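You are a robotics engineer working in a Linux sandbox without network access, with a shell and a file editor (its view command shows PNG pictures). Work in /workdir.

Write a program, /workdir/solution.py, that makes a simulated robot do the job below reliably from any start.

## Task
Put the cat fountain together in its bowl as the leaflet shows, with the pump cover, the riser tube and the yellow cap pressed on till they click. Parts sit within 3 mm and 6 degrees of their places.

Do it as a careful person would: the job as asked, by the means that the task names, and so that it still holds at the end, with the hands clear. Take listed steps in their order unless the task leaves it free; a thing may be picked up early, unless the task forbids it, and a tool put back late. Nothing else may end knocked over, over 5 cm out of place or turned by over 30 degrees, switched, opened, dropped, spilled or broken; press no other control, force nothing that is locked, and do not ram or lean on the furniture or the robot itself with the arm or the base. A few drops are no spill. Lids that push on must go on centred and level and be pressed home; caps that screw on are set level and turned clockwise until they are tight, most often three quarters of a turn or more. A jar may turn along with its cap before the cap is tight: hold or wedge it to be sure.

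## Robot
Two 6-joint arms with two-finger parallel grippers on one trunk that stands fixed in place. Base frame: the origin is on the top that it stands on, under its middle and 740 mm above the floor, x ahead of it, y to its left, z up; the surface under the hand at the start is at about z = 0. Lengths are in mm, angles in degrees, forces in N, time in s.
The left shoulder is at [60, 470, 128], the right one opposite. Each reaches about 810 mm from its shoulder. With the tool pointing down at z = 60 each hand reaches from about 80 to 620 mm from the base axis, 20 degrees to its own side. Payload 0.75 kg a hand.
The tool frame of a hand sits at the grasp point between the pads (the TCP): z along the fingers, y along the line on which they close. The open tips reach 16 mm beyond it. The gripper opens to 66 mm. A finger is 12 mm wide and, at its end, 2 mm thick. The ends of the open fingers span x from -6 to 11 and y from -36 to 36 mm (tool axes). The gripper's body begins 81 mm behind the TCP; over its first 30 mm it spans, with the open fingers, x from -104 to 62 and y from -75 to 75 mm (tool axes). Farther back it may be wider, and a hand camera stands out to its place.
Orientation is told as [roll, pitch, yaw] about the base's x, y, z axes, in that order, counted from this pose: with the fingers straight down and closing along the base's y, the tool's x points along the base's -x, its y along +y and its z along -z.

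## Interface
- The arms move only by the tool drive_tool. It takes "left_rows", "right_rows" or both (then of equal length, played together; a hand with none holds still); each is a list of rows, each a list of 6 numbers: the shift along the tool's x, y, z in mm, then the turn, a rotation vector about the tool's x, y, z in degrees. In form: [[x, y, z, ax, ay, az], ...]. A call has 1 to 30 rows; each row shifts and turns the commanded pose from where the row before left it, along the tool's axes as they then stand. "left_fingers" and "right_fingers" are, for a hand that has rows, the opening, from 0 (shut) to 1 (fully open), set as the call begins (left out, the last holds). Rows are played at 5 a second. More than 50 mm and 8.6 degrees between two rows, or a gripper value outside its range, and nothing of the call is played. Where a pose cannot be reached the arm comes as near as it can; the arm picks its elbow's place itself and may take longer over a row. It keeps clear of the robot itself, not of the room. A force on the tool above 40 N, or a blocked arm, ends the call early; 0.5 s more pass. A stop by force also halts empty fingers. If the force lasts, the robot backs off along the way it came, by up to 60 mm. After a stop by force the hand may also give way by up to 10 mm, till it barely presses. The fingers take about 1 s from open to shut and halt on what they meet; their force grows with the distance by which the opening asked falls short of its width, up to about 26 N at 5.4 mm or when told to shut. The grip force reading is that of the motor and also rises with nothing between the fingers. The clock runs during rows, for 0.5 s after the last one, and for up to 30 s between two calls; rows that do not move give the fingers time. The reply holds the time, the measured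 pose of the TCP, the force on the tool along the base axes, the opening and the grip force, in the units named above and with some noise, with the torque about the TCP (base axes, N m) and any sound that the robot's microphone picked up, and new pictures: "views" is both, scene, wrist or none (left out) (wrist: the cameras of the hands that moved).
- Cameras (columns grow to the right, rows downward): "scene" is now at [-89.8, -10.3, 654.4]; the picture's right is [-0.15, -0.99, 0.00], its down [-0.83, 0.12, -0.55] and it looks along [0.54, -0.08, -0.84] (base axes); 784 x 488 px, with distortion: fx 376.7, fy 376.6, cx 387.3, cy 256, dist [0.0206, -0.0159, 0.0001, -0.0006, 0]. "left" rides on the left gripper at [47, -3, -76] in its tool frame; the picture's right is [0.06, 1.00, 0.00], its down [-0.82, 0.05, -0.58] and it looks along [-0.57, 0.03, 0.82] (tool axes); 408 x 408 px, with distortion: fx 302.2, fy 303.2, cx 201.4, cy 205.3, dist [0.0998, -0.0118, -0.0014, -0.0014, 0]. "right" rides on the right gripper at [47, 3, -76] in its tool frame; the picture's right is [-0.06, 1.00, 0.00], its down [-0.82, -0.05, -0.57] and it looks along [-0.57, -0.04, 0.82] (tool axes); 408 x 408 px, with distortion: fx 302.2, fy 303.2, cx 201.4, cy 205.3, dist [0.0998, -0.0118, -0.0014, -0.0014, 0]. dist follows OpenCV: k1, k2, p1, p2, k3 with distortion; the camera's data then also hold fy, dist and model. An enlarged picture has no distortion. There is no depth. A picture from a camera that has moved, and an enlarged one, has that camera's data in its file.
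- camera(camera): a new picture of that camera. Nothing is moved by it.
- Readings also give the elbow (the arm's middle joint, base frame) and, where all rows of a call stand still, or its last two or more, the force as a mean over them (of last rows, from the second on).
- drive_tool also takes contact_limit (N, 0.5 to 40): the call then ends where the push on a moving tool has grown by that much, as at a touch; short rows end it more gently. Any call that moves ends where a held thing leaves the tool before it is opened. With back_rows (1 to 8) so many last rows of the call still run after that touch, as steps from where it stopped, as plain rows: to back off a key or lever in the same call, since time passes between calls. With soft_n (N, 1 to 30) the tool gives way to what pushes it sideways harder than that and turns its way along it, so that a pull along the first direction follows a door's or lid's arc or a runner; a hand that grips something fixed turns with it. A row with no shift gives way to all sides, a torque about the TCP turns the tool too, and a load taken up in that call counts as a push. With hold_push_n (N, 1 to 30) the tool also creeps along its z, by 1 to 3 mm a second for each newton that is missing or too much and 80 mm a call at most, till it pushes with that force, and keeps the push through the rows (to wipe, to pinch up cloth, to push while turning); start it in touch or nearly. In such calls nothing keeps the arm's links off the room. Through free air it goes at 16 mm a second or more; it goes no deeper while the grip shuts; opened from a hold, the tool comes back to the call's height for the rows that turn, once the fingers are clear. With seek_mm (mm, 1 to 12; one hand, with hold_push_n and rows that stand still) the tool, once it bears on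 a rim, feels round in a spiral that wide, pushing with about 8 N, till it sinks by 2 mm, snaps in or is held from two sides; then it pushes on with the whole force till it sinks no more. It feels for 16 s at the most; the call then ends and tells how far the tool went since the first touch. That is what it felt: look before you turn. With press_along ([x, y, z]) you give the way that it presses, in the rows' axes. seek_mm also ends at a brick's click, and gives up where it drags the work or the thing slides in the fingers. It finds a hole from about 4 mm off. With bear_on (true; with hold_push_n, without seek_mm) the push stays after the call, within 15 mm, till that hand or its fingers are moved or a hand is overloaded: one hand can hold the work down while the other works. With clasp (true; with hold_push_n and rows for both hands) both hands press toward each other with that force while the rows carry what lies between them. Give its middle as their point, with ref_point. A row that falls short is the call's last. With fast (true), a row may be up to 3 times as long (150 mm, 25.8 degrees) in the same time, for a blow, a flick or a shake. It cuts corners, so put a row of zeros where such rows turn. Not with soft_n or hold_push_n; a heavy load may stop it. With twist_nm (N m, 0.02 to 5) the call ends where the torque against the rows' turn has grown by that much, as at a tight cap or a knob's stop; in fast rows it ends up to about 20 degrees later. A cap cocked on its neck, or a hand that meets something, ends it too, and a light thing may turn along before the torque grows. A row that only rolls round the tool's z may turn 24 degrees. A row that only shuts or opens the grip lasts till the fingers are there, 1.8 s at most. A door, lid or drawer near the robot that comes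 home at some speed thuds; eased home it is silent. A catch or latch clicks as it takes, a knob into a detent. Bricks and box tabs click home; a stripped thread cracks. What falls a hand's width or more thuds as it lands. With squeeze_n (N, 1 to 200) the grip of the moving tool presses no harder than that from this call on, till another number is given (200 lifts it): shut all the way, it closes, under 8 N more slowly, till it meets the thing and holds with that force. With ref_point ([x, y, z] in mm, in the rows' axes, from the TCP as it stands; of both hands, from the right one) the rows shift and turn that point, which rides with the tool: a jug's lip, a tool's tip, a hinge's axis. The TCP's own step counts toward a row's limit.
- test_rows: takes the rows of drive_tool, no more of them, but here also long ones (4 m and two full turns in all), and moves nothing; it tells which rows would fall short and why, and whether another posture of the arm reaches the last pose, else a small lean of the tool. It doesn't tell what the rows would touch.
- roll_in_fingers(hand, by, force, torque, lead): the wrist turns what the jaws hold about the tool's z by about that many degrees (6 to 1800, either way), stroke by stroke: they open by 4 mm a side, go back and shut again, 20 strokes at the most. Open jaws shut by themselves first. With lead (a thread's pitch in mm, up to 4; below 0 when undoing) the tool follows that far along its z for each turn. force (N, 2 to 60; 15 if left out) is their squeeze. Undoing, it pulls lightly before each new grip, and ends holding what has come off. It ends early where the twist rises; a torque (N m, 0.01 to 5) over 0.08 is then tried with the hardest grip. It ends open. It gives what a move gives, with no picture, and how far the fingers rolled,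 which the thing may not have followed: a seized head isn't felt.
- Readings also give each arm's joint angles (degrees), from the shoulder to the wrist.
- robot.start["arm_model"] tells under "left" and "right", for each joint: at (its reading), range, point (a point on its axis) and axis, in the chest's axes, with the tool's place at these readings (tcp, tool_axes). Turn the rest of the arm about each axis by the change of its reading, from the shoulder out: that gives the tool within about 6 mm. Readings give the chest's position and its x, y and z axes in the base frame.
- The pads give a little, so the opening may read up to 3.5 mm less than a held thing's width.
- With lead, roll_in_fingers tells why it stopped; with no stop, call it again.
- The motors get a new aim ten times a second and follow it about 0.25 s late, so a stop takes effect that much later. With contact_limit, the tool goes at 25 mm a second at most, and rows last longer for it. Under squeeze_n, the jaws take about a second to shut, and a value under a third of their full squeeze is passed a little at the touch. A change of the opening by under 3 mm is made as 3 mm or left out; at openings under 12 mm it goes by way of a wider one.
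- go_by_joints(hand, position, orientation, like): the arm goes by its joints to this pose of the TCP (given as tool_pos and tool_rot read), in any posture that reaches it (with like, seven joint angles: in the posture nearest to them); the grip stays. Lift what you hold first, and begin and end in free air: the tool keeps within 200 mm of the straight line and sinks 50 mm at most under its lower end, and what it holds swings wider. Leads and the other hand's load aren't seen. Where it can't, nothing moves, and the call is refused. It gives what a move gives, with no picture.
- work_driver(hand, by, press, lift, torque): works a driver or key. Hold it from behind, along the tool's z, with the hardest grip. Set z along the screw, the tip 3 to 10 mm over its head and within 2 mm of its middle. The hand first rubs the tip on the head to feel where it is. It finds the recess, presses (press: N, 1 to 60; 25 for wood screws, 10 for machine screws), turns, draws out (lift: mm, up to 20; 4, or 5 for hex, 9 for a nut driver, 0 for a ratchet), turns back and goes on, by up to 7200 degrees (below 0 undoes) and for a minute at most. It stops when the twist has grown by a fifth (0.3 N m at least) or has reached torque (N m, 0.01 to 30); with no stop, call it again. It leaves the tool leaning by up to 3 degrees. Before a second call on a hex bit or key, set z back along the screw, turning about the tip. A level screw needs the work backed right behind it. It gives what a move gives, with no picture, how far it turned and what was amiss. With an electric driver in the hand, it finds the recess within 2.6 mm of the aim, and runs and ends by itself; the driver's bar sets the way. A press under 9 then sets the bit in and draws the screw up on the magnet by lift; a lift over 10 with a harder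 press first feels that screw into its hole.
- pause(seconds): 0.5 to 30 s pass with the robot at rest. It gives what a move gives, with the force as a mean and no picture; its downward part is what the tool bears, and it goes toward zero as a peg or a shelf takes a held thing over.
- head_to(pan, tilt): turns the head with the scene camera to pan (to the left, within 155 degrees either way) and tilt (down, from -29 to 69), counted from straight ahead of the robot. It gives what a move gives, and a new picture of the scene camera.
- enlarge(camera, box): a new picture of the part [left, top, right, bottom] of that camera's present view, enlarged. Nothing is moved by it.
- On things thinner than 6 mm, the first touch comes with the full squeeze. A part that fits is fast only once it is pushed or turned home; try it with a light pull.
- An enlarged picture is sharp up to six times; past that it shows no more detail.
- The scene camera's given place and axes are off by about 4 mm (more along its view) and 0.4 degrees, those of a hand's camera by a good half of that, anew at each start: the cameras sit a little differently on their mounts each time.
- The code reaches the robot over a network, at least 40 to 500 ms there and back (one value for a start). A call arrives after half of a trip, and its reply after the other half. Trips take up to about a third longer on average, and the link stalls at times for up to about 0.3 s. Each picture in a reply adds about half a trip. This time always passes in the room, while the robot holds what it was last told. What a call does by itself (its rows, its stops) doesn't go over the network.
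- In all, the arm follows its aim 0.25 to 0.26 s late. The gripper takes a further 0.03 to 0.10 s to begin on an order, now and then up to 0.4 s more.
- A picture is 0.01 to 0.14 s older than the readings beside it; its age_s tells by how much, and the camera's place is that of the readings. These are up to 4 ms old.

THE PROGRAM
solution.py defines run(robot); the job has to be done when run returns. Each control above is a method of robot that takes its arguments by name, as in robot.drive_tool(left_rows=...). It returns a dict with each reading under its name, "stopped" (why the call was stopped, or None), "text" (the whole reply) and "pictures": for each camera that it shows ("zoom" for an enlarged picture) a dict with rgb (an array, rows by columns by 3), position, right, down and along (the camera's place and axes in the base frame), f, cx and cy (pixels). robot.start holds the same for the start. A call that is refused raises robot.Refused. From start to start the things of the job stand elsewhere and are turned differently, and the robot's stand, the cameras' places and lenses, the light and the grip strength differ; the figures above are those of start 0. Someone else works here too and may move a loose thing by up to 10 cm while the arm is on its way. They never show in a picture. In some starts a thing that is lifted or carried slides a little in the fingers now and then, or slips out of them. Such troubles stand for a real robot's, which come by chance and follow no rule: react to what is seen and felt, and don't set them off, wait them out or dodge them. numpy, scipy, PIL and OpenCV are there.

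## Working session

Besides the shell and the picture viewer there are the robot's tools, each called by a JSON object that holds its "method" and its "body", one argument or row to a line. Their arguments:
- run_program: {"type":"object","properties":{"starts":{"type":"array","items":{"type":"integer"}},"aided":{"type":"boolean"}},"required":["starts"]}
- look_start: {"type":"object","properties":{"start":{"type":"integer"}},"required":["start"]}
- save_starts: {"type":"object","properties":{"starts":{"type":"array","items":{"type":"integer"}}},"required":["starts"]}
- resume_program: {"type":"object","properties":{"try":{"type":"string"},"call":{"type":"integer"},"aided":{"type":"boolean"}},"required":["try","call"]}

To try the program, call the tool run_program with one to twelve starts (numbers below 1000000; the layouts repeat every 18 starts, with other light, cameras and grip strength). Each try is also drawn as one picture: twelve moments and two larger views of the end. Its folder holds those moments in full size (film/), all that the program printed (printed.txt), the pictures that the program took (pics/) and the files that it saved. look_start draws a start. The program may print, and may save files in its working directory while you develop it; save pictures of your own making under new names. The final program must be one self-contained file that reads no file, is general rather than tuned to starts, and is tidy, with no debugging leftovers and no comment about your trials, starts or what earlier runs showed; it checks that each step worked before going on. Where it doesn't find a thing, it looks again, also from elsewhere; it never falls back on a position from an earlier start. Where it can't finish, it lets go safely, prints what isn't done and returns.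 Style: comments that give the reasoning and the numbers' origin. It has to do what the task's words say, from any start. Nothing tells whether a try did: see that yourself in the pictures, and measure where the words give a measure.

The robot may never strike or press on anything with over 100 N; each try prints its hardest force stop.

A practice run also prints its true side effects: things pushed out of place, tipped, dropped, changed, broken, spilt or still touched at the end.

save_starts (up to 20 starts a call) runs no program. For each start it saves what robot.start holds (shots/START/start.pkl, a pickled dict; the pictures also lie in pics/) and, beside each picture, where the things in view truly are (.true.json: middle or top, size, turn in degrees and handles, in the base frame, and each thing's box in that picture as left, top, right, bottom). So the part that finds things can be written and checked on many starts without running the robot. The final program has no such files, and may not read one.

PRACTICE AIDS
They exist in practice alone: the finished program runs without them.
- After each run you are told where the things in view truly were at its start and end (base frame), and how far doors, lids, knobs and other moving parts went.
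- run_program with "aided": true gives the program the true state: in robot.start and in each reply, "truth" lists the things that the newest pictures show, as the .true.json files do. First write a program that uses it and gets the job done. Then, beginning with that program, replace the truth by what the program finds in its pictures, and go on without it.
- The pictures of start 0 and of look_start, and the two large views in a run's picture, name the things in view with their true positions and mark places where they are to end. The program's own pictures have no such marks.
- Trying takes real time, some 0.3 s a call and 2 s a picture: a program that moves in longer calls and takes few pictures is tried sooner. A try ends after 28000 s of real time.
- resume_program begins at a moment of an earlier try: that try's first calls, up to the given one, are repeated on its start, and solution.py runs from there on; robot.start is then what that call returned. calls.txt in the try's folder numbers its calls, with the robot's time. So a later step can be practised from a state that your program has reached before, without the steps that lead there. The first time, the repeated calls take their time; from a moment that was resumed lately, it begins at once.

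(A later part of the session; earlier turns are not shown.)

{"method": "run_program", "body": {
  "starts": [36,37,38,40,41,42,43,44,45,46]
}}

```text
start 36: the program ran to its end; ended at 859 s after 526 calls; force stops 0; side effects: none; picture: runs/027_start36/film.png
truly, at the start (base frame, mm): fountain bowl middle [368.0, -74.0, 36.0], turned -87.0 degrees; fountain pump middle [241.0, -288.0, 11.0], turned -16.0 degrees; impeller middle [191.0, -210.0, 11.0], turned 10.0 degrees; foam sleeve middle [184.0, -106.0, 13.0], turned -62.0 degrees; filter carrier middle [437.0, 135.0, 11.0], turned 111.0 degrees; filter cartridge middle [481.0, -553.0, 10.0], turned 11.0 degrees; filter cartridge middle [372.0, 339.0, 10.0], turned -84.0 degrees; drinking dish middle [426.0, -290.0, 11.0], turned -99.0 degrees; fountain flower middle [261.0, -509.0, 9.0], turned -154.0 degrees; pump cover middle [277.0, -393.0, 12.0], turned 56.0 degrees; riser tube middle [271.0, 227.0, 50.0], turned -82.0 degrees; bubbler cap middle [227.0, 34.0, 8.0], turned 86.0 degrees; drying holder middle [275.0, 202.0, 14.0], turned -82.0 degrees; leaflet middle [672.0, -25.0, 133.0], turned -94.0 degrees
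truly, at the end (base frame, mm): fountain bowl middle [368.0, -74.0, 36.0], turned -87.0 degrees; filter carrier middle [367.0, -74.0, 55.0], turned 106.0 degrees; filter cartridge middle [405.0, -64.0, 57.0], turned -74.0 degrees; drinking dish middle [367.0, -74.0, 77.0], turned -73.0 degrees; fountain flower middle [367.0, -74.0, 97.0], turned -73.0 degrees; bubbler cap middle [367.0, -74.0, 116.0], turned 71.0 degrees; drying holder middle [275.0, 204.0, 14.0], turned -82.0 degrees
299 Trouble: the filter cartridge is not where it was
313 Trouble: the bowl is not where it was
526 The fountain is put together.

start 37: the program ran to its end; ended at 864 s after 477 calls; force stops 0; side effects: none; picture: runs/027_start37/film.png
truly, at the start (base frame, mm): fountain bowl middle [331.0, -12.0, 36.0], turned -88.0 degrees; fountain pump middle [64.0, -137.0, 11.0], turned -38.0 degrees; impeller middle [195.0, 31.0, 11.0], turned -134.0 degrees; foam sleeve middle [2.0, 129.0, 13.0], turned -44.0 degrees; filter carrier middle [365.0, 180.0, 11.0], turned 86.0 degrees; filter cartridge middle [440.0, -404.0, 10.0], turned -58.0 degrees; filter cartridge middle [370.0, 385.0, 10.0], turned -73.0 degrees; drinking dish middle [365.0, -205.0, 11.0], turned -90.0 degrees; fountain flower middle [83.0, -333.0, 9.0], turned 150.0 degrees; pump cover middle [194.0, -211.0, 12.0], turned 69.0 degrees; riser tube middle [220.0, 264.0, 50.0], turned -80.0 degrees; bubbler cap middle [275.0, 443.0, 8.0], turned 27.0 degrees; drying holder middle [224.0, 238.0, 14.0], turned -80.0 degrees; leaflet middle [626.0, -78.0, 133.0], turned -91.0 degrees
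truly, at the end (base frame, mm): fountain bowl middle [332.0, -13.0, 36.0], turned -88.0 degrees; impeller middle [332.0, -13.0, 25.0], turned -31.0 degrees; filter carrier middle [332.0, -12.0, 55.0], turned 121.0 degrees; drinking dish middle [332.0, -12.0, 77.0], turned -59.0 degrees; fountain flower middle [332.0, -13.0, 97.0], turned 121.0 degrees; bubbler cap middle [332.0, -13.0, 116.0], turned -18.0 degrees; drying holder middle [224.0, 239.0, 14.0], turned -80.0 degrees
477 The fountain is put together.

start 38: the program ran to its end; ended at 820 s after 526 calls; force stops 0; side effects: none; picture: runs/027_start38/film.png
truly, at the start (base frame, mm): fountain bowl middle [236.0, -47.0, 36.0], turned -101.0 degrees; fountain pump middle [84.0, -200.0, 11.0], turned 50.0 degrees; impeller middle [381.0, -60.0, 11.0], turned 6.0 degrees; foam sleeve middle [35.0, 212.0, 13.0], turned -106.0 degrees; filter carrier middle [320.0, 158.0, 11.0], turned 175.0 degrees; filter cartridge middle [320.0, -517.0, 10.0], turned -121.0 degrees; filter cartridge middle [459.0, 356.0, 10.0], turned -48.0 degrees; drinking dish middle [269.0, -252.0, 11.0], turned -90.0 degrees; fountain flower middle [137.0, -306.0, 9.0], turned 175.0 degrees; pump cover middle [25.0, -287.0, 12.0], turned 172.0 degrees; riser tube middle [174.0, 176.0, 50.0], turned -80.0 degrees; bubbler cap middle [162.0, 294.0, 8.0], turned 108.0 degrees; leaflet middle [556.0, -117.0, 133.0], turned -93.0 degrees; drying holder middle [179.0, 150.0, 14.0], turned -80.0 degrees
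truly, at the end (base frame, mm): fountain bowl middle [236.0, -47.0, 36.0], turned -101.0 degrees; filter carrier middle [235.0, -47.0, 55.0], turned 105.0 degrees; drinking dish middle [236.0, -47.0, 77.0], turned -75.0 degrees; fountain flower middle [236.0, -47.0, 97.0], turned -165.0 degrees; bubbler cap middle [235.0, -47.0, 116.0], turned 94.0 degrees; drying holder middle [178.0, 151.0, 14.0], turned -80.0 degrees
305 Trouble: the fingers missed the filter cartridge
323 Trouble: the bowl is not where it was
526 The fountain is put together.

start 40: the program ran to its end; ended at 753 s after 462 calls; force stops 0; side effects: none; picture: runs/027_start40/film.png
truly, at the start (base frame, mm): fountain bowl middle [285.0, -48.0, 36.0], turned -90.0 degrees; fountain pump middle [81.0, -298.0, 11.0], turned -144.0 degrees; impeller middle [71.0, 165.0, 11.0], turned 42.0 degrees; foam sleeve middle [144.0, -178.0, 13.0], turned 16.0 degrees; filter carrier middle [354.0, 179.0, 11.0], turned 69.0 degrees; filter cartridge middle [242.0, -419.0, 10.0], turned -177.0 degrees; filter cartridge middle [320.0, 401.0, 10.0], turned 104.0 degrees; drinking dish middle [289.0, -272.0, 11.0], turned -87.0 degrees; fountain flower middle [387.0, -411.0, 9.0], turned -105.0 degrees; pump cover middle [23.0, -203.0, 12.0], turned -160.0 degrees; riser tube middle [165.0, 296.0, 50.0], turned -92.0 degrees; bubbler cap middle [95.0, 278.0, 8.0], turned -151.0 degrees; leaflet middle [578.0, -1.0, 133.0], turned -90.0 degrees; drying holder middle [164.0, 270.0, 14.0], turned -92.0 degrees
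truly, at the end (base frame, mm): fountain bowl middle [285.0, -48.0, 36.0], turned -90.0 degrees; foam sleeve middle [285.0, -47.0, 28.0], turned 4.0 degrees; filter cartridge middle [318.0, -27.0, 57.0], turned -60.0 degrees; drinking dish middle [284.0, -47.0, 77.0], turned -61.0 degrees; fountain flower middle [285.0, -48.0, 97.0], turned -62.0 degrees; bubbler cap middle [285.0, -47.0, 116.0], turned -137.0 degrees; drying holder middle [166.0, 272.0, 14.0], turned -94.0 degrees
462 The fountain is put together.

start 41: the program ran to its end; ended at 923 s after 591 calls; force stops 0; side effects: none; picture: runs/027_start41/film.png
truly, at the start (base frame, mm): fountain bowl middle [384.0, -104.0, 36.0], turned -87.0 degrees; fountain pump middle [214.0, -172.0, 11.0], turned -177.0 degrees; impeller middle [359.0, 259.0, 11.0], turned 177.0 degrees; foam sleeve middle [236.0, -56.0, 13.0], turned 134.0 degrees; filter carrier middle [392.0, 105.0, 11.0], turned -75.0 degrees; filter cartridge middle [335.0, -533.0, 10.0], turned -55.0 degrees; filter cartridge middle [545.0, 310.0, 10.0], turned -39.0 degrees; drinking dish middle [423.0, -327.0, 11.0], turned -90.0 degrees; fountain flower middle [592.0, -345.0, 9.0], turned 175.0 degrees; pump cover middle [154.0, -291.0, 12.0], turned 120.0 degrees; riser tube middle [238.0, 151.0, 50.0], turned -75.0 degrees; bubbler cap middle [227.0, 381.0, 8.0], turned -142.0 degrees; drying holder middle [245.0, 126.0, 14.0], turned -75.0 degrees; leaflet middle [619.0, -15.0, 133.0], turned -90.0 degrees
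truly, at the end (base frame, mm): fountain bowl middle [384.0, -104.0, 36.0], turned -87.0 degrees; filter cartridge middle [349.0, -122.0, 57.0], turned 118.0 degrees; drinking dish middle [384.0, -105.0, 77.0], turned -62.0 degrees; fountain flower middle [384.0, -105.0, 97.0], turned -121.0 degrees; bubbler cap middle [384.0, -104.0, 116.0], turned 144.0 degrees; drying holder middle [244.0, 126.0, 14.0], turned -75.0 degrees
107 not seated impeller [ 0.34  0.13  7.4   1.2  -0.65 -7.36]
214 not seated foam sleeve [  0.09  -0.74  15.01 -13.48  -1.95  -0.17]
290 Trouble: the filter carrier is not where it was
591 The fountain is put together.

start 42: the program ran to its end; ended at 996 s after 531 calls; force stops 0; side effects: none; picture: runs/027_start42/film.png
truly, at the start (base frame, mm): fountain bowl middle [278.0, -58.0, 36.0], turned 6.0 degrees; fountain pump middle [48.0, -225.0, 11.0], turned -147.0 degrees; impeller middle [112.0, 315.0, 11.0], turned 67.0 degrees; foam sleeve middle [67.0, -111.0, 13.0], turned -17.0 degrees; filter carrier middle [269.0, 156.0, 11.0], turned -69.0 degrees; filter cartridge middle [335.0, -407.0, 10.0], turned -175.0 degrees; filter cartridge middle [299.0, 332.0, 10.0], turned 168.0 degrees; drinking dish middle [255.0, -258.0, 11.0], turned -85.0 degrees; fountain flower middle [69.0, -309.0, 9.0], turned -165.0 degrees; pump cover middle [204.0, -412.0, 12.0], turned -10.0 degrees; riser tube middle [50.0, 203.0, 50.0], turned -103.0 degrees; bubbler cap middle [162.0, 381.0, 8.0], turned 61.0 degrees; leaflet middle [522.0, -95.0, 133.0], turned -90.0 degrees; drying holder middle [44.0, 178.0, 14.0], turned -103.0 degrees
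truly, at the end (base frame, mm): fountain bowl middle [316.0, -5.0, 36.0], turned 6.0 degrees; filter carrier middle [315.0, -5.0, 55.0], turned -60.0 degrees; drinking dish middle [315.0, -5.0, 77.0], turned -60.0 degrees; fountain flower middle [315.0, -5.0, 97.0], turned 177.0 degrees; bubbler cap middle [315.0, -5.0, 116.0], turned -119.0 degrees
25 Trouble: the right hand's pictures of the bowl do not agree
531 The fountain is put together.

start 43: the program ran to its end; ended at 1168 s after 672 calls; force stops 0; side effects: none; picture: runs/027_start43/film.png
truly, at the start (base frame, mm): fountain bowl middle [261.0, 6.0, 36.0], turned -87.0 degrees; fountain pump middle [112.0, -69.0, 11.0], turned -154.0 degrees; impeller middle [95.0, 34.0, 11.0], turned -23.0 degrees; foam sleeve middle [22.0, 113.0, 13.0], turned -52.0 degrees; filter carrier middle [286.0, 205.0, 11.0], turned 89.0 degrees; filter cartridge middle [356.0, -426.0, 10.0], turned -68.0 degrees; filter cartridge middle [307.0, 388.0, 10.0], turned -174.0 degrees; drinking dish middle [321.0, -238.0, 11.0], turned -90.0 degrees; fountain flower middle [73.0, -267.0, 9.0], turned 121.0 degrees; pump cover middle [185.0, -381.0, 12.0], turned -79.0 degrees; riser tube middle [159.0, 315.0, 50.0], turned -87.0 degrees; bubbler cap middle [162.0, 189.0, 8.0], turned 34.0 degrees; leaflet middle [535.0, -17.0, 133.0], turned -88.0 degrees; drying holder middle [160.0, 289.0, 14.0], turned -87.0 degrees
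truly, at the end (base frame, mm): fountain bowl middle [261.0, 6.0, 36.0], turned -87.0 degrees; filter carrier middle [260.0, 6.0, 55.0], turned 120.0 degrees; filter cartridge middle [226.0, -14.0, 57.0], turned 120.0 degrees; filter cartridge middle [293.0, 24.0, 57.0], turned -61.0 degrees; drinking dish middle [321.0, -238.0, 11.0], turned -90.0 degrees; fountain flower middle [73.0, -267.0, 9.0], turned 121.0 degrees; riser tube middle [260.0, 6.0, 79.0], turned -87.0 degrees; bubbler cap middle [162.0, 189.0, 8.0], turned 34.0 degrees; drying holder middle [160.0, 289.0, 14.0], turned -87.0 degrees
253 Trouble: the filter carrier is not where it was
320 Trouble: the left arm was stopped: stopped in row 5 (left hand): the held thing left the tool; the commanded pose is now the measured one
334 Trouble: the bowl is not where it was
417 not seated filter cartridge [-2.6  -1.57 -0.27 -0.03 -0.04 -0.24]
448 not seated filter cartridge [-3.27 -2.26 -0.53 -0.15 -0.27  0.21]
477 not seated filter cartridge [-2.39 -2.51  0.95 -1.96 -0.22 -0.67]
477 Trouble: the filter cartridge does not stay in its place
542 Trouble: no hand can bring the filter cartridge to its place
607 Trouble: the filter cartridge is nowhere to be seen
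671 Trouble: the filter cartridge is nowhere to be seen
672 Not fitted: filter cartridge, drinking dish, flower, yellow cap

start 44: the program ran to its end; ended at 872 s after 539 calls; force stops 0; side effects: none; picture: runs/027_start44/film.png
truly, at the start (base frame, mm): fountain bowl middle [377.0, 8.0, 36.0], turned -94.0 degrees; fountain pump middle [209.0, -82.0, 11.0], turned -168.0 degrees; impeller middle [141.0, 215.0, 11.0], turned 10.0 degrees; foam sleeve middle [99.0, 112.0, 13.0], turned -96.0 degrees; filter carrier middle [409.0, 215.0, 11.0], turned -5.0 degrees; filter cartridge middle [188.0, -214.0, 10.0], turned 7.0 degrees; filter cartridge middle [367.0, 370.0, 10.0], turned 9.0 degrees; drinking dish middle [598.0, -354.0, 11.0], turned 90.0 degrees; fountain flower middle [139.0, -335.0, 9.0], turned -140.0 degrees; pump cover middle [377.0, -359.0, 12.0], turned 105.0 degrees; riser tube middle [269.0, 238.0, 50.0], turned -106.0 degrees; bubbler cap middle [204.0, 472.0, 8.0], turned -130.0 degrees; drying holder middle [262.0, 213.0, 14.0], turned -106.0 degrees; leaflet middle [645.0, -4.0, 133.0], turned -95.0 degrees
truly, at the end (base frame, mm): fountain bowl middle [377.0, 8.0, 36.0], turned -94.0 degrees; filter carrier middle [376.0, 7.0, 55.0], turned -31.0 degrees; drinking dish middle [376.0, 7.0, 77.0], turned 148.0 degrees; fountain flower middle [376.0, 7.0, 97.0], turned -2.0 degrees; pump cover middle [377.0, 8.0, 38.0], turned 150.0 degrees; riser tube middle [376.0, 7.0, 79.0], turned -130.0 degrees; bubbler cap middle [204.0, 472.0, 8.0], turned -130.0 degrees; drying holder middle [263.0, 214.0, 14.0], turned -106.0 degrees
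432 Trouble: the fingers missed the yellow cap
467 Trouble: the fingers missed the yellow cap
501 Trouble: the fingers missed the yellow cap
535 Trouble: the fingers missed the yellow cap
539 Not fitted: yellow cap

start 45: the program ran to its end; ended at 893 s after 486 calls; force stops 0; side effects: none; picture: runs/027_start45/film.png
truly, at the start (base frame, mm): fountain bowl middle [310.0, -51.0, 36.0], turned -89.0 degrees; fountain pump middle [211.0, -278.0, 11.0], turned 88.0 degrees; impeller middle [151.0, 366.0, 11.0], turned -60.0 degrees; foam sleeve middle [35.0, 107.0, 13.0], turned 74.0 degrees; filter carrier middle [383.0, 136.0, 11.0], turned -89.0 degrees; filter cartridge middle [424.0, -465.0, 10.0], turned -158.0 degrees; filter cartridge middle [406.0, 310.0, 10.0], turned 9.0 degrees; drinking dish middle [347.0, -246.0, 11.0], turned -88.0 degrees; fountain flower middle [448.0, -59.0, 9.0], turned -2.0 degrees; pump cover middle [287.0, -383.0, 12.0], turned 127.0 degrees; riser tube middle [228.0, 221.0, 50.0], turned -116.0 degrees; bubbler cap middle [389.0, 446.0, 8.0], turned 117.0 degrees; drying holder middle [216.0, 198.0, 14.0], turned -116.0 degrees; leaflet middle [609.0, -124.0, 133.0], turned -84.0 degrees
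truly, at the end (base frame, mm): fountain bowl middle [310.0, -51.0, 36.0], turned -89.0 degrees; filter carrier middle [309.0, -50.0, 55.0], turned -106.0 degrees; drinking dish middle [309.0, -50.0, 77.0], turned -76.0 degrees; fountain flower middle [309.0, -51.0, 97.0], turned -78.0 degrees; pump cover middle [309.0, -50.0, 38.0], turned 164.0 degrees; bubbler cap middle [309.0, -50.0, 116.0], turned 57.0 degrees; drying holder middle [216.0, 198.0, 14.0], turned -116.0 degrees
486 The fountain is put together.

start 46: the program ran to its end; ended at 944 s after 583 calls; force stops 1, the hardest at 41 N; side effects: none; picture: runs/027_start46/film.png
truly, at the start (base frame, mm): fountain bowl middle [358.0, -64.0, 36.0], turned -93.0 degrees; fountain pump middle [202.0, -133.0, 11.0], turned -144.0 degrees; impeller middle [212.0, 2.0, 11.0], turned 170.0 degrees; foam sleeve middle [103.0, 60.0, 13.0], turned 78.0 degrees; filter carrier middle [403.0, 159.0, 11.0], turned -69.0 degrees; filter cartridge middle [589.0, -437.0, 10.0], turned -13.0 degrees; filter cartridge middle [362.0, 375.0, 10.0], turned -12.0 degrees; drinking dish middle [431.0, -271.0, 11.0], turned -86.0 degrees; fountain flower middle [364.0, -419.0, 9.0], turned -164.0 degrees; pump cover middle [235.0, -416.0, 12.0], turned -92.0 degrees; riser tube middle [256.0, 225.0, 50.0], turned -92.0 degrees; bubbler cap middle [175.0, 403.0, 8.0], turned 117.0 degrees; drying holder middle [255.0, 199.0, 14.0], turned -92.0 degrees; leaflet middle [665.0, 42.0, 133.0], turned -88.0 degrees
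truly, at the end (base frame, mm): fountain bowl middle [358.0, -64.0, 36.0], turned -93.0 degrees; filter cartridge middle [322.0, -78.0, 57.0], turned 110.0 degrees; drinking dish middle [358.0, -65.0, 77.0], turned -72.0 degrees; fountain flower middle [358.0, -64.0, 97.0], turned -122.0 degrees; bubbler cap middle [358.0, -64.0, 116.0], turned 50.0 degrees; drying holder middle [255.0, 201.0, 14.0], turned -92.0 degrees
179 not seated foam sleeve [ 0.74 -0.86 14.51 -7.81 -7.63  0.01]
521 Trouble: the left arm was stopped: stopped in row 8 (left hand): the force on the tool passed its limit at 41 N (the readings are from after the stop); the commanded pose is now the measured one
583 The fountain is put together.
```

```bash
cd /workdir/dev; ls; wc -l m*.py; cat m0_geom.py m3_parts.py m4_arm.py
```

```text
base.py
c1.py
dbg.py
e1.py
e10.py
e11.py
e12.py
e2.py
e20.py
e3.py
e4.py
e5.py
e6.py
e7.py
e8.py
e9.py
f.py
g1.py
g2.py
g3.pkl
g3.py
g3b.pkl
g4.py
g5.py
geo.py
k1.pkl
k1.py
k2.py
k3.py
k4.py
k5.py
k6.py
k7.py
k8.py
k9.py
last.py
lib.py
log.py
m0_geom.py
m2_fit.py
m3_old.txt
m3_parts.py
m4_arm.py
m5_plan.py
m6_cal.py
m7_survey.py
m8_job.py
m8_old.txt
mk.sh
pickfits.py
s1.py
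s2.py
s3.py
sheet.py
sub.py
t.py
tplan.py
util.py
vis.py
  101 m0_geom.py
  269 m2_fit.py
  126 m3_parts.py
  293 m4_arm.py
  180 m5_plan.py
   79 m6_cal.py
  121 m7_survey.py
  464 m8_job.py
 1633 total
import copy

import cv2
import numpy as np
from scipy.optimize import least_squares
from scipy.spatial.transform import Rotation

# ----------------------------------------------------------------------------
# Poses (mm and degrees throughout)
# ----------------------------------------------------------------------------

UP = np.array([0.0, 0.0, 1.0])
TOOL_DOWN = np.diag([-1.0, 1.0, -1.0])      # the tool's axes at roll = pitch = yaw = 0


def turn(vector):
    """Rotation matrix of a rotation vector."""
    return cv2.Rodrigues(np.radians(np.asarray(vector, float)))[0]


def turn_of(matrix):
    """Rotation vector of a rotation matrix."""
    return np.degrees(Rotation.from_matrix(matrix).as_rotvec())


def yawed(angle):
    return turn([0, 0, angle])


def pitched(angle):
    return turn([0, angle, 0])


def norm(v):
    return float(np.linalg.norm(v))


def unit(v):
    return v / np.maximum(np.linalg.norm(v, axis=-1, keepdims=True), 1e-9)


def heading(v):
    return float(np.degrees(np.arctan2(v[1], v[0])))


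def wrap(angle, period=360.0):
    return (angle + period / 2) % period - period / 2


def swing(a, b):
    """The smallest rotation that takes the unit vector a to b."""
    axis = np.cross(a, b)
    return turn(unit(axis) * np.degrees(np.arctan2(norm(axis), a @ b)))


class Pose:
    """A place p with axes R (columns)."""

    def __init__(self, p=(0, 0, 0), R=None):
        self.p = np.array(p, float)
        self.R = np.eye(3) if R is None else np.array(R, float)

    def __matmul__(self, other):
        return Pose(self.p + self.R @ other.p, self.R @ other.R)

    def __call__(self, points):
        return self.p + np.asarray(points, float) @ self.R.T

    def inv(self):
        return Pose(-self.R.T @ self.p, self.R.T)

    def shifted(self, by):
        return Pose(self.p + by, self.R)

    def raised(self, by):
        return self.shifted(UP * by)

    def nudged(self, step):
        """Shifted by step[:3] and turned about its own place by step[3:], in outer axes."""
        return Pose(self.p + step[:3], turn(step[3:]) @ self.R)

    def minus(self, other):
        """The step by which other is nudged to self."""
        return np.r_[self.p - other.p, turn_of(self.R @ other.R.T)]

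    def upright(self):
        return Pose(self.p, swing(self.R[:, 2], UP) @ self.R)

    @property
    def tilt(self):
        return float(np.degrees(np.arccos(np.clip(self.R[2, 2], -1, 1))))

    @property
    def yaw(self):
        return heading(self.upright().R[:, 0])


def turned(pose, angles):
    return [pose @ Pose(R=yawed(angle)) for angle in angles]


# ----------------------------------------------------------------------------
# The parts. Sizes were measured on pictures of each part from above, aside and below.
# ----------------------------------------------------------------------------

def slab(outline, low, high):
    """The edges of a flat piece whose outline runs anticlockwise."""
    corners = np.array(outline, float)
    ends = list(zip(corners, np.roll(corners, -1, 0)))
    outward = [np.r_[unit((b - a)[::-1] * [1, -1]), 0] for a, b in ends]
    lines = []
    for k, ((a, b), out) in enumerate(zip(ends, outward)):
        lines += [((*a, high), (*b, high), out, UP), ((*a, low), (*b, low), out, -UP)]
        if np.cross(outward[k - 1], out)[2] > 0.7:
            lines.append(((*a, low), (*a, high), out, outward[k - 1]))
    return lines


def box(low, high):
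    return slab([low[:2], (high[0], low[1]), high[:2], (low[0], high[1])], low[2], high[2])


def strokes(*points):
    """Edges on a face that looks up."""
    return [(a, b, UP, UP) for a, b in zip(points, points[1:])]


def around(lines, count):
    return [np.array(line, float) @ yawed(360 / count * k).T for k in range(count) for line in lines]


def arc(radius, chord, count):
    """The part of a circle that lies beyond x = chord."""
    a = np.linspace(-1, 1, count) * np.arccos(chord / radius)
    return np.column_stack([np.cos(a), np.sin(a)]) * radius


FULL_SQUEEZE = 200        # this squeeze_n lifts the limit on the grip


class Part:
    """A kind of part.

    period: the turn after which it looks the same (0: round). The fingers take it at grip (x, and the
    tips' height), where it is width wide, with the tool's x at one of the headings grip_turns;
    under the tips it reaches up to floor. In the fountain its underside lies at the height seat,
    having first met another part at the height lead; the fingertips cannot get lower than stop.
    """

    def __init__(self, name, shape, colour, period=0, grip=None, width=0.0, grip_turns=(0,), floor=0.0,
                 rest=0.0, seat=0.0, lead=0.0, stop=0.0, clicks=False, squeeze=FULL_SQUEEZE):
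        self.name, self.shape, self.colour, self.period = name, shape, np.array(colour, float), period
        self.grip, self.width, self.grip_turns, self.floor = grip, width, grip_turns, floor
        self.squeeze = squeeze
        self.rest, self.seat, self.lead, self.stop, self.clicks = rest, seat, lead, stop, clicks

    def alike(self, pose):
        """The poses in which the part looks as at this one."""
        return [pose @ Pose(R=yawed(angle)) for angle in range(0, 360, self.period or 15)]

    def grasp(self, angle, lean):
        """The tool's pose in the part's frame; it leans about the line on which the fingers close."""
        axes = yawed(angle) @ pitched(-lean) @ TOOL_DOWN
        # A leaning tip's lower corner, up to 8.5 mm from the pad's middle, has to clear the floor.
        tips = max(self.grip[1], self.floor + 1.5 + 8.5 * np.sin(np.radians(abs(lean))))
        depth = min(5.0, (self.shape.height - tips) / 2)
        return Pose([self.grip[0], 0, tips + depth * axes[2, 2] ** 2], axes) @ Pose([-PAD, 0, depth * -axes[2, 2] - TIP])


BOWL = Part("bowl", Shape(
    [(0, 0), (74, 0), (78, 3), (86, 72), (80, 72), (79, 44), (73, 44), (72, 14), (66, 8), (31, 8), (31, 15), (26, 15),
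     (24, 12), (24, 8), (0, 8)],
    circles=[(86, 72), (80, 72), (72, 14), (66, 8), (31, 15), (26, 15)]), (-0.35, -0.62, 0.36))
PUMP = Part("pump", Shape(
    [(0, 0), (21.5, 0), (23, 1.8), (23, 18.7), (13.4, 18.7), (13.4, 21.2), (12.4, 22), (12.2, 18.8), (7.8, 18.8),
     (6.5, 17.6), (6.5, 7), (0, 7)],
    circles=[(23, 1.8), (23, 18.7), (12.3, 22), (7.8, 18.8), (6.5, 17.6)], sides=[((23, 1.8), (23, 18.7))]),
    (-1.17, -0.13, 0.27), grip=(0, 9), width=46, floor=7, seat=7.2, lead=15, stop=15)
IMPELLER = Part("impeller", Shape(
    [(0, 0), (5, 0), (6, 1.2), (6, 12.6), (3.8, 12.6), (3.8, 22), (0, 22)],
    circles=[(6, 1.2), (6, 12.6), (3.8, 22)], sides=[((6, 1.2), (6, 12.6))],
    lines=around(box((3.8, -0.95, 12.6), (10.4, 0.95, 21.5)), 4),
    blocks=[((-10.4, -0.95, 12.6), (10.4, 0.95, 21.5)), ((-0.95, -10.4, 12.6), (0.95, 10.4, 21.5))]),
    (0.09, -0.10, 0.24), 90, grip=(0, 10), width=21, seat=14.5, lead=27, stop=30)
COVER = Part("pump cover", Shape(
    [(14.6, 0), (23, 0), (23, 13), (22, 14), (4.7, 14), (4.7, 21.5), (3.4, 24), (0, 24), (0, 11), (13.6, 11), (13.6, 1)],
    circles=[(23, 0), (23, 13), (22, 14), (4.7, 14), (3.4, 24)], sides=[((23, 0), (23, 13)), ((4.7, 14), (4.7, 21.5))]),
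    (-0.08, -0.15, 0.32), grip=(0, 2.5), width=46, seat=26.4, lead=31, stop=26, clicks=True)
SLEEVE = Part("foam sleeve", Shape(
    [(25, 0), (29.5, 0), (29.5, 26), (23.75, 26), (23.75, 2)],
    circles=[(29.5, 0), (29.5, 26), (23.75, 26), (23.75, 2)], sides=[((29.5, 0), (29.5, 26))]),
    (-0.41, -0.38, 0.65), grip=(0, 9), width=59, seat=15, lead=40.4, squeeze=1.1)
RISER = Part("riser tube", Shape(
    [(5.9, 0), (7.3, 0), (7.3, 74), (6.2, 76), (5, 76), (5, 1)],
    circles=[(7.3, 0), (7.3, 74), (5, 76)], sides=[((7.3, 0), (7.3, 74))]),
    (0.25, -0.10, 0.27), grip=(0, 50), width=14.6, rest=12, seat=40.4, lead=50.4, clicks=True)
CARRIER = Part("filter carrier", Shape(
    [(10, 0), (77.5, 0), (79, 1.5), (79, 16), (76.5, 16), (76.5, 2.5), (14, 2.5), (14, 22), (8, 22), (8, 2)],
    circles=[(79, 1.5), (79, 16), (76.5, 16), (76.5, 2.5), (14, 22), (7.9, 22)], sides=[((14, 2.5), (14, 22))],
    lines=around(box((14, -1.6, 2.5), (76.5, 1.6, 12.4)), 2), blocks=[((-76.5, -1.6, 2.5), (76.5, 1.6, 12.4))]),
    (0.25, -0.13, 0.31), 180, grip=(0, 6), width=28, grip_turns=(0, 20, -20, 40, -40), floor=2.5,
    seat=44, lead=116.4)
TAB = ((41.2, -12.7, 8), (48.8, 12.7, 18.9))
CARTRIDGE = Part("filter cartridge", Shape(
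    [], lines=slab(np.vstack([arc(73.5, 3, 19), arc(17, 3, 7)[::-1]]), 0, 7.7) + box(*TAB), blocks=[TAB]),
    (-0.33, -0.14, 0.30), 360, grip=(45, 9.8), width=8, grip_turns=(90, 270), floor=8, seat=46.7, lead=60)
DISH = Part("drinking dish", Shape(
    [(10, 2), (77, 0), (79, 6), (85, 6), (85, 7.2), (14, 7.5), (14, 22), (8, 22), (8, 4)],
    circles=[(85, 7.2), (76.7, 7.2), (14, 22), (7.9, 22)], sides=[((14, 9), (14, 22))],
    lines=around(strokes((55, -1.5, 7.6), (69, -1.5, 7.2)) + strokes((55, 1.5, 7.6), (69, 1.5, 7.2)), 12)),
    (-0.27, -0.18, 0.26), 30, grip=(0, 10.5), width=28, grip_turns=(0, 15), floor=8.5, seat=66, lead=116.4)
PETAL = [(12, 4.7, 5.1), (19.6, 8.3, 4.3), (22.9, 7.7, 4), (26.6, 3.4, 3.6)]
FLOWER = Part("flower", Shape(
    [(10, 0), (12, 0), (12, 18), (8, 18), (8, 2)], circles=[(12, 18), (8, 18)], sides=[((12, 6), (12, 18))],
    lines=around(strokes(*PETAL, (27.7, 0, 3.5), *[(x, -y, z) for x, y, z in PETAL[::-1]]), 6)),
    (-0.05, 0.24, 0.42), 60, grip=(0, 7), width=24, grip_turns=(0, 15, 30, 45), floor=5.2, seat=88, lead=116.4)
CAP = Part("yellow cap", Shape(
    [(8.5, 0), (11.5, 0), (11.5, 12), (8, 15.5), (0, 15.5), (0, 8), (7.4, 8), (7.4, 1)],
    circles=[(11.5, 0), (11.5, 12), (8, 15.5)], sides=[((11.5, 0), (11.5, 12))]),
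    (-0.18, -0.02, -1.07), grip=(0, 2), width=23, seat=108.3, lead=116.4, stop=106, clicks=True)
# The leaflet's board leans back by 30 degrees from its front edge.
LEAFLET = Part("leaflet", Shape(
    [], lines=strokes((0, -210, 3), (153, -210, 265), (153, 210, 265), (0, 210, 3), (0, -210, 3))), (0.14, -0.11, 0.26), 360)
# The bowl's rim alone, which stays in sight whatever is in the bowl.
RIM = Shape([(0, 0), (74, 0), (86, 72), (0, 71)], circles=[(86, 72), (80, 72)])


# ----------------------------------------------------------------------------
# The arms
# ----------------------------------------------------------------------------

# Link lengths, from arm_model with all joints turned back to zero.
ELBOW = np.array([59.55, 0.0, 300.0])
FOREARM, HAND = 300.0, 199.8
OPEN = 66.0             # full opening of the fingers
TIP = 16.0              # the tips reach this far beyond the TCP
PAD = 2.5               # middle of the pads along the tool's x: the tips span x from -6 to 11
# Rough masses (kg) along the upper arm, forearm and hand; only the sag that they give is used.
UPPER_MASS, FORE_MASSES, HAND_MASS = (0.79, 0.7), ((0.32, 0.35), (0.41, 0.85)), (0.67, 0.475)
# Measured by moving each joint to and fro: it rests SAG degrees per N m of weight beyond its
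# command, and friction holds it STICK degrees short (at the shoulder more under load).
SAG = np.array([0.0, 0.172, 0.155, 0.0, 0.0, 0.0])
STICK = np.array([0.26, 0.07, 0.45, 0.1, 0.08, 0.22])
STICK_LOADED = np.array([0.0, 0.095, 0.0, 0.0, 0.0, 0.0])
STIFFNESS = np.array([43.0, 265.0, 227.0, 10.0, 37.0, 10.0])        # N m a radian, from pushing on the table


class Trouble(Exception):
    """A step did not go as it should."""


class Arm:
    """One arm. Poses are true ones: the joint readings' offsets are taken out once they are known."""

    def __init__(self, rig, hand):
        self.rig, self.hand = rig, hand
        model = rig.reply["arm_model"][hand]
        self.shoulder = np.add(rig.reply["chest position"], model["point"][1]).round()
        self.side = 1 if hand == "right" else -1
        self.offsets = np.zeros(6)          # true joint angles less their readings
        self.command, self.command_known = self.read_pose(rig.reply), False
        self.q = self.solve(self.command)   # joint readings
        self.mounts = []                    # the camera in the tool's frame, as told
        self.mount_error = np.zeros(6)
        self.calibrated = False
        self.width = OPEN
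        self.take(rig.reply)

    # Kinematics

    def chain(self, q):
        """The tool's pose for these joint angles, and each joint's axis and place."""
        waist = yawed(self.side * q[0])
        upper = waist @ pitched(q[1])
        fore = upper @ pitched(q[2])
        rolled = fore @ yawed(self.side * q[3])
        hand = rolled @ pitched(q[4])
        elbow = self.shoulder + upper @ ELBOW
        wrist = elbow + fore[:, 2] * FOREARM
        axes = np.array([self.side * UP, waist[:, 1], waist[:, 1], self.side * fore[:, 2], rolled[:, 1], self.side * hand[:, 2]])
        places = np.array([self.shoulder, self.shoulder, elbow, wrist, wrist, wrist])
        return Pose(wrist + hand[:, 2] * HAND, hand @ yawed(self.side * q[5])), axes, places

    def solve(self, pose):
        """Joint angles for a pose of the tool, elbow up. Beyond reach the arm is just stretched."""
        wrist = pose.p - HAND * pose.R[:, 2] - self.shoulder
        upper, crank = norm(ELBOW), np.arctan2(ELBOW[0], ELBOW[2])
        bend = np.arccos(np.clip((wrist @ wrist - upper ** 2 - FOREARM ** 2) / (2 * upper * FOREARM), -1, 1))
        lift = (np.arctan2(norm(wrist[:2]), wrist[2]) - crank
                - np.arctan2(FOREARM * np.sin(bend), upper + FOREARM * np.cos(bend)))
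        waist, lift, bend = heading(wrist), np.degrees(lift), np.degrees(bend + crank)
        m = (yawed(waist) @ pitched(lift + bend)).T @ pose.R
        roll, pitch, spin = np.degrees([np.arctan2(m[1, 2], m[0, 2]), np.arccos(np.clip(m[2, 2], -1, 1)),
                                        np.arctan2(m[2, 1], -m[2, 0])])
        return np.array([self.side * waist, lift, bend, self.side * roll, pitch, self.side * spin])

    def ease(self, pose):
        """Degrees that the tightest joint has to spare at this pose.

        The limits lie a little inside the joints' ranges, and keep the elbow and wrist from
        getting straight, where small moves of the tool take large ones of the joints.
        """
        q = self.solve(pose)
        return float(np.minimum(q - [-150, -95, 30, -80, 15, -165], [150, 65, 172, 80, 120, 165] - q).min())

    def lever(self, q, point):
        """Millimetres that the point moves for a degree of each joint (3 by 6)."""
        _, axes, places = self.chain(q)
        return np.radians(np.cross(axes, point - places)).T

    def aim(self, q, way):
        """The command under which the joints come to rest at q, each moving its way (-1 to 1)."""
        tool, axes, (_, shoulder, elbow, wrist, _, _) = self.chain(q)
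        beyond = [(m, elbow + (wrist - elbow) * at) for m, at in FORE_MASSES]
        beyond.append((HAND_MASS[0], wrist + (tool.p - wrist) * HAND_MASS[1]))
        upper = (UPPER_MASS[0], shoulder + (elbow - shoulder) * UPPER_MASS[1])
        load = np.zeros(6)
        for j, place, masses in ((1, shoulder, beyond + [upper]), (2, elbow, beyond)):
            load[j] = sum(m * axes[j] @ np.cross(at - place, -9.81e-3 * UP) for m, at in masses)
        return q - SAG * load + way * (STICK + STICK_LOADED * np.abs(load))

    # Readings

    def read_pose(self, reply):
        axes = Rotation.from_euler("xyz", reply[self.hand + "_tool_rot"], degrees=True).as_matrix()
        return Pose(reply[self.hand + "_tool_pos"], axes @ TOOL_DOWN)

    def take(self, reply):
        pose = self.read_pose(reply)
        self.q = self.solve(pose)
        self.width = reply[self.hand + "_gripper_width"]
        self.force = np.array(reply[self.hand + "_wrist_force"])
        if self.hand in reply.get("pictures", {}):
            self.mounts.append(pose.inv() @ camera_pose(reply["pictures"][self.hand]))

    @property
    def pose(self):
        return self.chain(self.q + self.offsets)[0]

    @property
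    def told_mount(self):
        return Pose(np.mean([m.p for m in self.mounts], 0), Rotation.from_matrix([m.R for m in self.mounts]).mean().as_matrix())

    @property
    def mount(self):
        return self.told_mount.nudged(self.mount_error)

    def pieces(self):
        """Points that span the motor behind the shoulder, the upper arm, the forearm and the hand."""
        tool, _, (_, shoulder, elbow, wrist, _, _) = self.chain(self.q + self.offsets)
        cube = np.array([(x, y, z) for x in (-45, 45) for y in (-45, 45) for z in (-45, 45)])
        links = [np.vstack([a + cube, b + cube]) for a, b in ((shoulder - [130, 0, 80], shoulder), (shoulder, elbow), (elbow, wrist))]
        return links + [tool(np.vstack([hand_points(OPEN), finger_points(OPEN)]))]

    def view(self, picture):
        """The hand camera's picture, at its true pose and with the fingers marked as hidden."""
        view = View(picture)
        self.q = view.joints = self.solve(view.pose @ self.told_mount.inv())
        view.tool = self.pose
        view.pose = view.tool @ self.mount
        # A finger's outline (x, z, thickness) as this camera shows it, a little enlarged.
        outline = [(-1.5, 16.5, 2.5), (10, 16.5, 2.5), (-12, -46, 20), (21, -32, 16), (36, -60, 22)]
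        for side in (-1, 1):
            corners = [(x, side * (self.width / 2 + y), z) for x, z, thick in outline for y in (0, thick)]
            view.hide(view.tool(corners), view.f * (0.016 if self.calibrated else 0.06))
        return view

    def look(self, points=None, margin=10.0):
        """A picture, enlarged to these points and margin mm around them."""
        if points is None:
            return self.view(self.rig.robot.camera(camera=self.hand)["pictures"][self.hand])
        return self.view(self.rig.enlarged(self.hand, self.pose @ self.mount, points, margin))

    # Moves

    def play(self, commands, width=None, **options):
        """Sends the arm through these joint commands, one to a row."""
        rows = []
        for q in commands:
            goal = self.chain(q)[0]
            step = goal.minus(self.command)
            pieces = int(max(norm(step[:3]) / 48, norm(step[3:]) / 8.3)) + 1      # a row's limits
            for _ in range(pieces):
                back = self.command.R.T
                rows.append(np.r_[back @ step[:3], back @ step[3:]] / pieces)
                self.command = self.command.nudged(step / pieces)
        if width is not None:
            options[self.hand + "_fingers"] = float(np.clip(width / OPEN, 0, 1))
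        views = options.pop("views", "none")
        for k in range(0, len(rows), 30):
            options[self.hand + "_rows"] = [row.tolist() for row in rows[k:k + 30]]
            reply = self.rig.call("drive_tool", views=views if k + 30 >= len(rows) else "none", **options)
            if reply["stopped"]:
                self.command, self.command_known = self.chain(self.aim(self.q, 0.0))[0], False
                raise Trouble(f"the {self.hand} arm was stopped: {reply['stopped']}")
        return reply

    def follow(self, path, **options):
        """Leads the joints through the readings in path, each commanded ahead by its friction."""
        path = np.array([self.q] + list(path))
        way, commands = np.zeros(6), []
        for k in range(1, len(path)):
            change = path[min(k + 1, len(path) - 1)] - path[k - 1]
            way = np.where(np.abs(change) > 0.03, np.sign(change), way)
            commands.append(self.aim(path[k], way))
        # Two rows to catch up. Then the commands go to the middle of the friction's band, where
        # the joints do not creep.
        return self.play(commands + commands[-1:] * 2 + [self.aim(path[-1], 0.0)], **options)

    def move(self, *goals, speed=150.0, **options):
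        """Straight lines through the goals, gently started and ended."""
        poses = [self.pose, *goals]
        steps = [b.minus(a) for a, b in zip(poses, goals)]
        spins = np.diff([self.solve(pose)[5] for pose in poses])
        times = np.cumsum([0.0] + [max(norm(step[:3]) / speed, max(norm(step[3:]), abs(spin)) / 28.0, 1e-3)
                                   for step, spin in zip(steps, spins)])
        shares = np.linspace(0, 1, int(times[-1] * 5 * 1.3) + 2)[1:]
        path = []
        for at in np.interp(shares - 0.3 * np.sin(2 * np.pi * shares) / (2 * np.pi), times / times[-1], range(len(poses))):
            k = min(int(at), len(steps) - 1)
            path.append(self.solve(poses[k].nudged(steps[k] * (at - k))) - self.offsets)
        return self.follow(path, **options)

    def jump(self, goal):
        """Goes there by the joints. Rows count from the command, which only this makes known."""
        q = self.aim(self.solve(goal) - self.offsets, 0.0)
        command = self.chain(q)[0]
        angles = Rotation.from_matrix(command.R @ TOOL_DOWN).as_euler("xyz", degrees=True)
        self.rig.call("go_by_joints", hand=self.hand, position=command.p.tolist(), orientation=angles.tolist(),
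                      like=np.insert(q, 2, 0.0).tolist())
        self.command, self.command_known = command, True

    def admits(self, *goals):
        """Whether the robot lets the arm go through these poses, which it does not near its own body."""
        rows, last = [], self.command
        for goal in goals:
            goal = self.chain(self.aim(self.solve(goal) - self.offsets, 0.0))[0]
            step = goal.minus(last)
            rows.append(np.r_[last.R.T @ step[:3], last.R.T @ step[3:]].tolist())
            last = goal
        return "fall short" not in self.rig.robot.test_rows(**{self.hand + "_rows": rows})["text"]

    def line_up(self, point, goal, within=0.4):
        """Turns the wrist till a dip of the shoulder will take a point (tool frame) to goal.

        Waist and elbow move in jerks of a millimetre or two, so they are left standing. The wrist
        follows small commands with some scatter, so it may need a few goes. Returns the miss.
        """
        command, extra = self.solve(self.command), np.zeros(2)
        for attempt in range(13):
            lever = self.lever(self.q + self.offsets, self.pose(point))[:, [1, 3, 4]]
            step = np.linalg.solve(lever, goal - self.pose(point))[1:]
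            miss = step * np.linalg.norm(lever[:, 1:], axis=0)
            off = np.abs(miss) > within + 0.03 * attempt
            if not off.any() or attempt == 12:
                return norm(miss)
            before = self.q[3:5]
            command[3:5] = np.where(off, before + step + np.sign(step) * (0.06 + extra), before)
            self.play([command] * 2)
            extra = np.where(off & (np.abs(self.q[3:5] - before) < 0.07), extra + 0.06, 0.0)

    def dip(self, depth):
        """Lowers the tool by the shoulder alone, so that it stays lined up."""
        command, q = self.solve(self.command), self.q.copy()
        rate = self.lever(q + self.offsets, self.pose.p)[2, 1]
        commands = []
        for share in (0.0, 0.35, 0.7, 1.0, 1.0):
            command[1] = self.aim(q - np.eye(6)[1] * share * depth / rate, 1.0)[1]
            commands.append(command.copy())
        return self.play(commands)

    def press(self, point, force):
        """Bears straight down on a point with about this force, and lets up again."""
        q = self.q.copy()
        torque = -np.degrees(self.lever(q + self.offsets, point)[2]) * force / 1000
        rest = self.aim(q, 0.0)
        push = self.aim(q, np.clip(torque, -1, 1)) - rest + np.degrees(torque / STIFFNESS)
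        reply = self.play([rest + push * share for share in (0.25, 0.45, 0.6, 0.75, 0.9, 1, 1, 1)])
        note("press", force, np.array(reply[self.hand + "_mean force"]))
        self.play([self.aim(self.q, 0.0) + push * share for share in (0.6, 0.3, 0.0)])

    def fingers(self, width, **options):
        """Sets the opening, and waits for the fingers: they take about 1 s for the whole way."""
        self.play([self.solve(self.command)] * 5, width=width, **options)

    def facing(self, point, lean=0.0, roll=0.0):
        """Tool axes at point: the tips lean away from the shoulder; roll 0 has the camera on its side."""
        return yawed(heading(point - self.shoulder)) @ pitched(-lean) @ yawed(roll) @ TOOL_DOWN


class Rig:
    """The robot, with its latest readings."""

    def __init__(self, robot):
        self.robot, self.reply = robot, robot.start
        self.lenses = {name: (p["f"], np.array([p["cx"], p["cy"]]), np.array(p["rgb"].shape[1::-1]))
                       for name, p in robot.start["pictures"].items()}
        self.arms = [Arm(self, "right"), Arm(self, "left")]
        self.snaps = 0          # how many clicks the microphone has picked up

    def call(self, name, **arguments):
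        self.reply = getattr(self.robot, name)(**arguments)
        for arm in self.arms:
            arm.take(self.reply)
        self.snaps += "snap" in str(self.reply.get("heard"))
        if self.reply.get("heard"): note("heard", self.reply["heard"])
        return self.reply

    def enlarged(self, camera, pose, points, margin):
        f, centre, size = self.lenses[camera]
        d = pose.inv()(np.reshape(points, (-1, 3)))
        uv = centre + f * d[:, :2] / np.maximum(d[:, 2:], 20.0)
        low, high = np.clip(uv.min(0), 0, size), np.clip(uv.max(0), 0, size)
        # The box has the picture's shape, and is enlarged six times at most.
        part = np.clip(((high - low + 2 * margin * f / max(d[:, 2].mean(), 20.0)) / size).max(), 1 / 6, 1.0)
        corner = np.clip((low + high - size * part) / 2, 0, size * (1 - part))
        box = np.r_[corner, corner + size * part].round().astype(int).tolist()
        return self.robot.enlarge(camera=camera, box=box)["pictures"]["zoom"]
```

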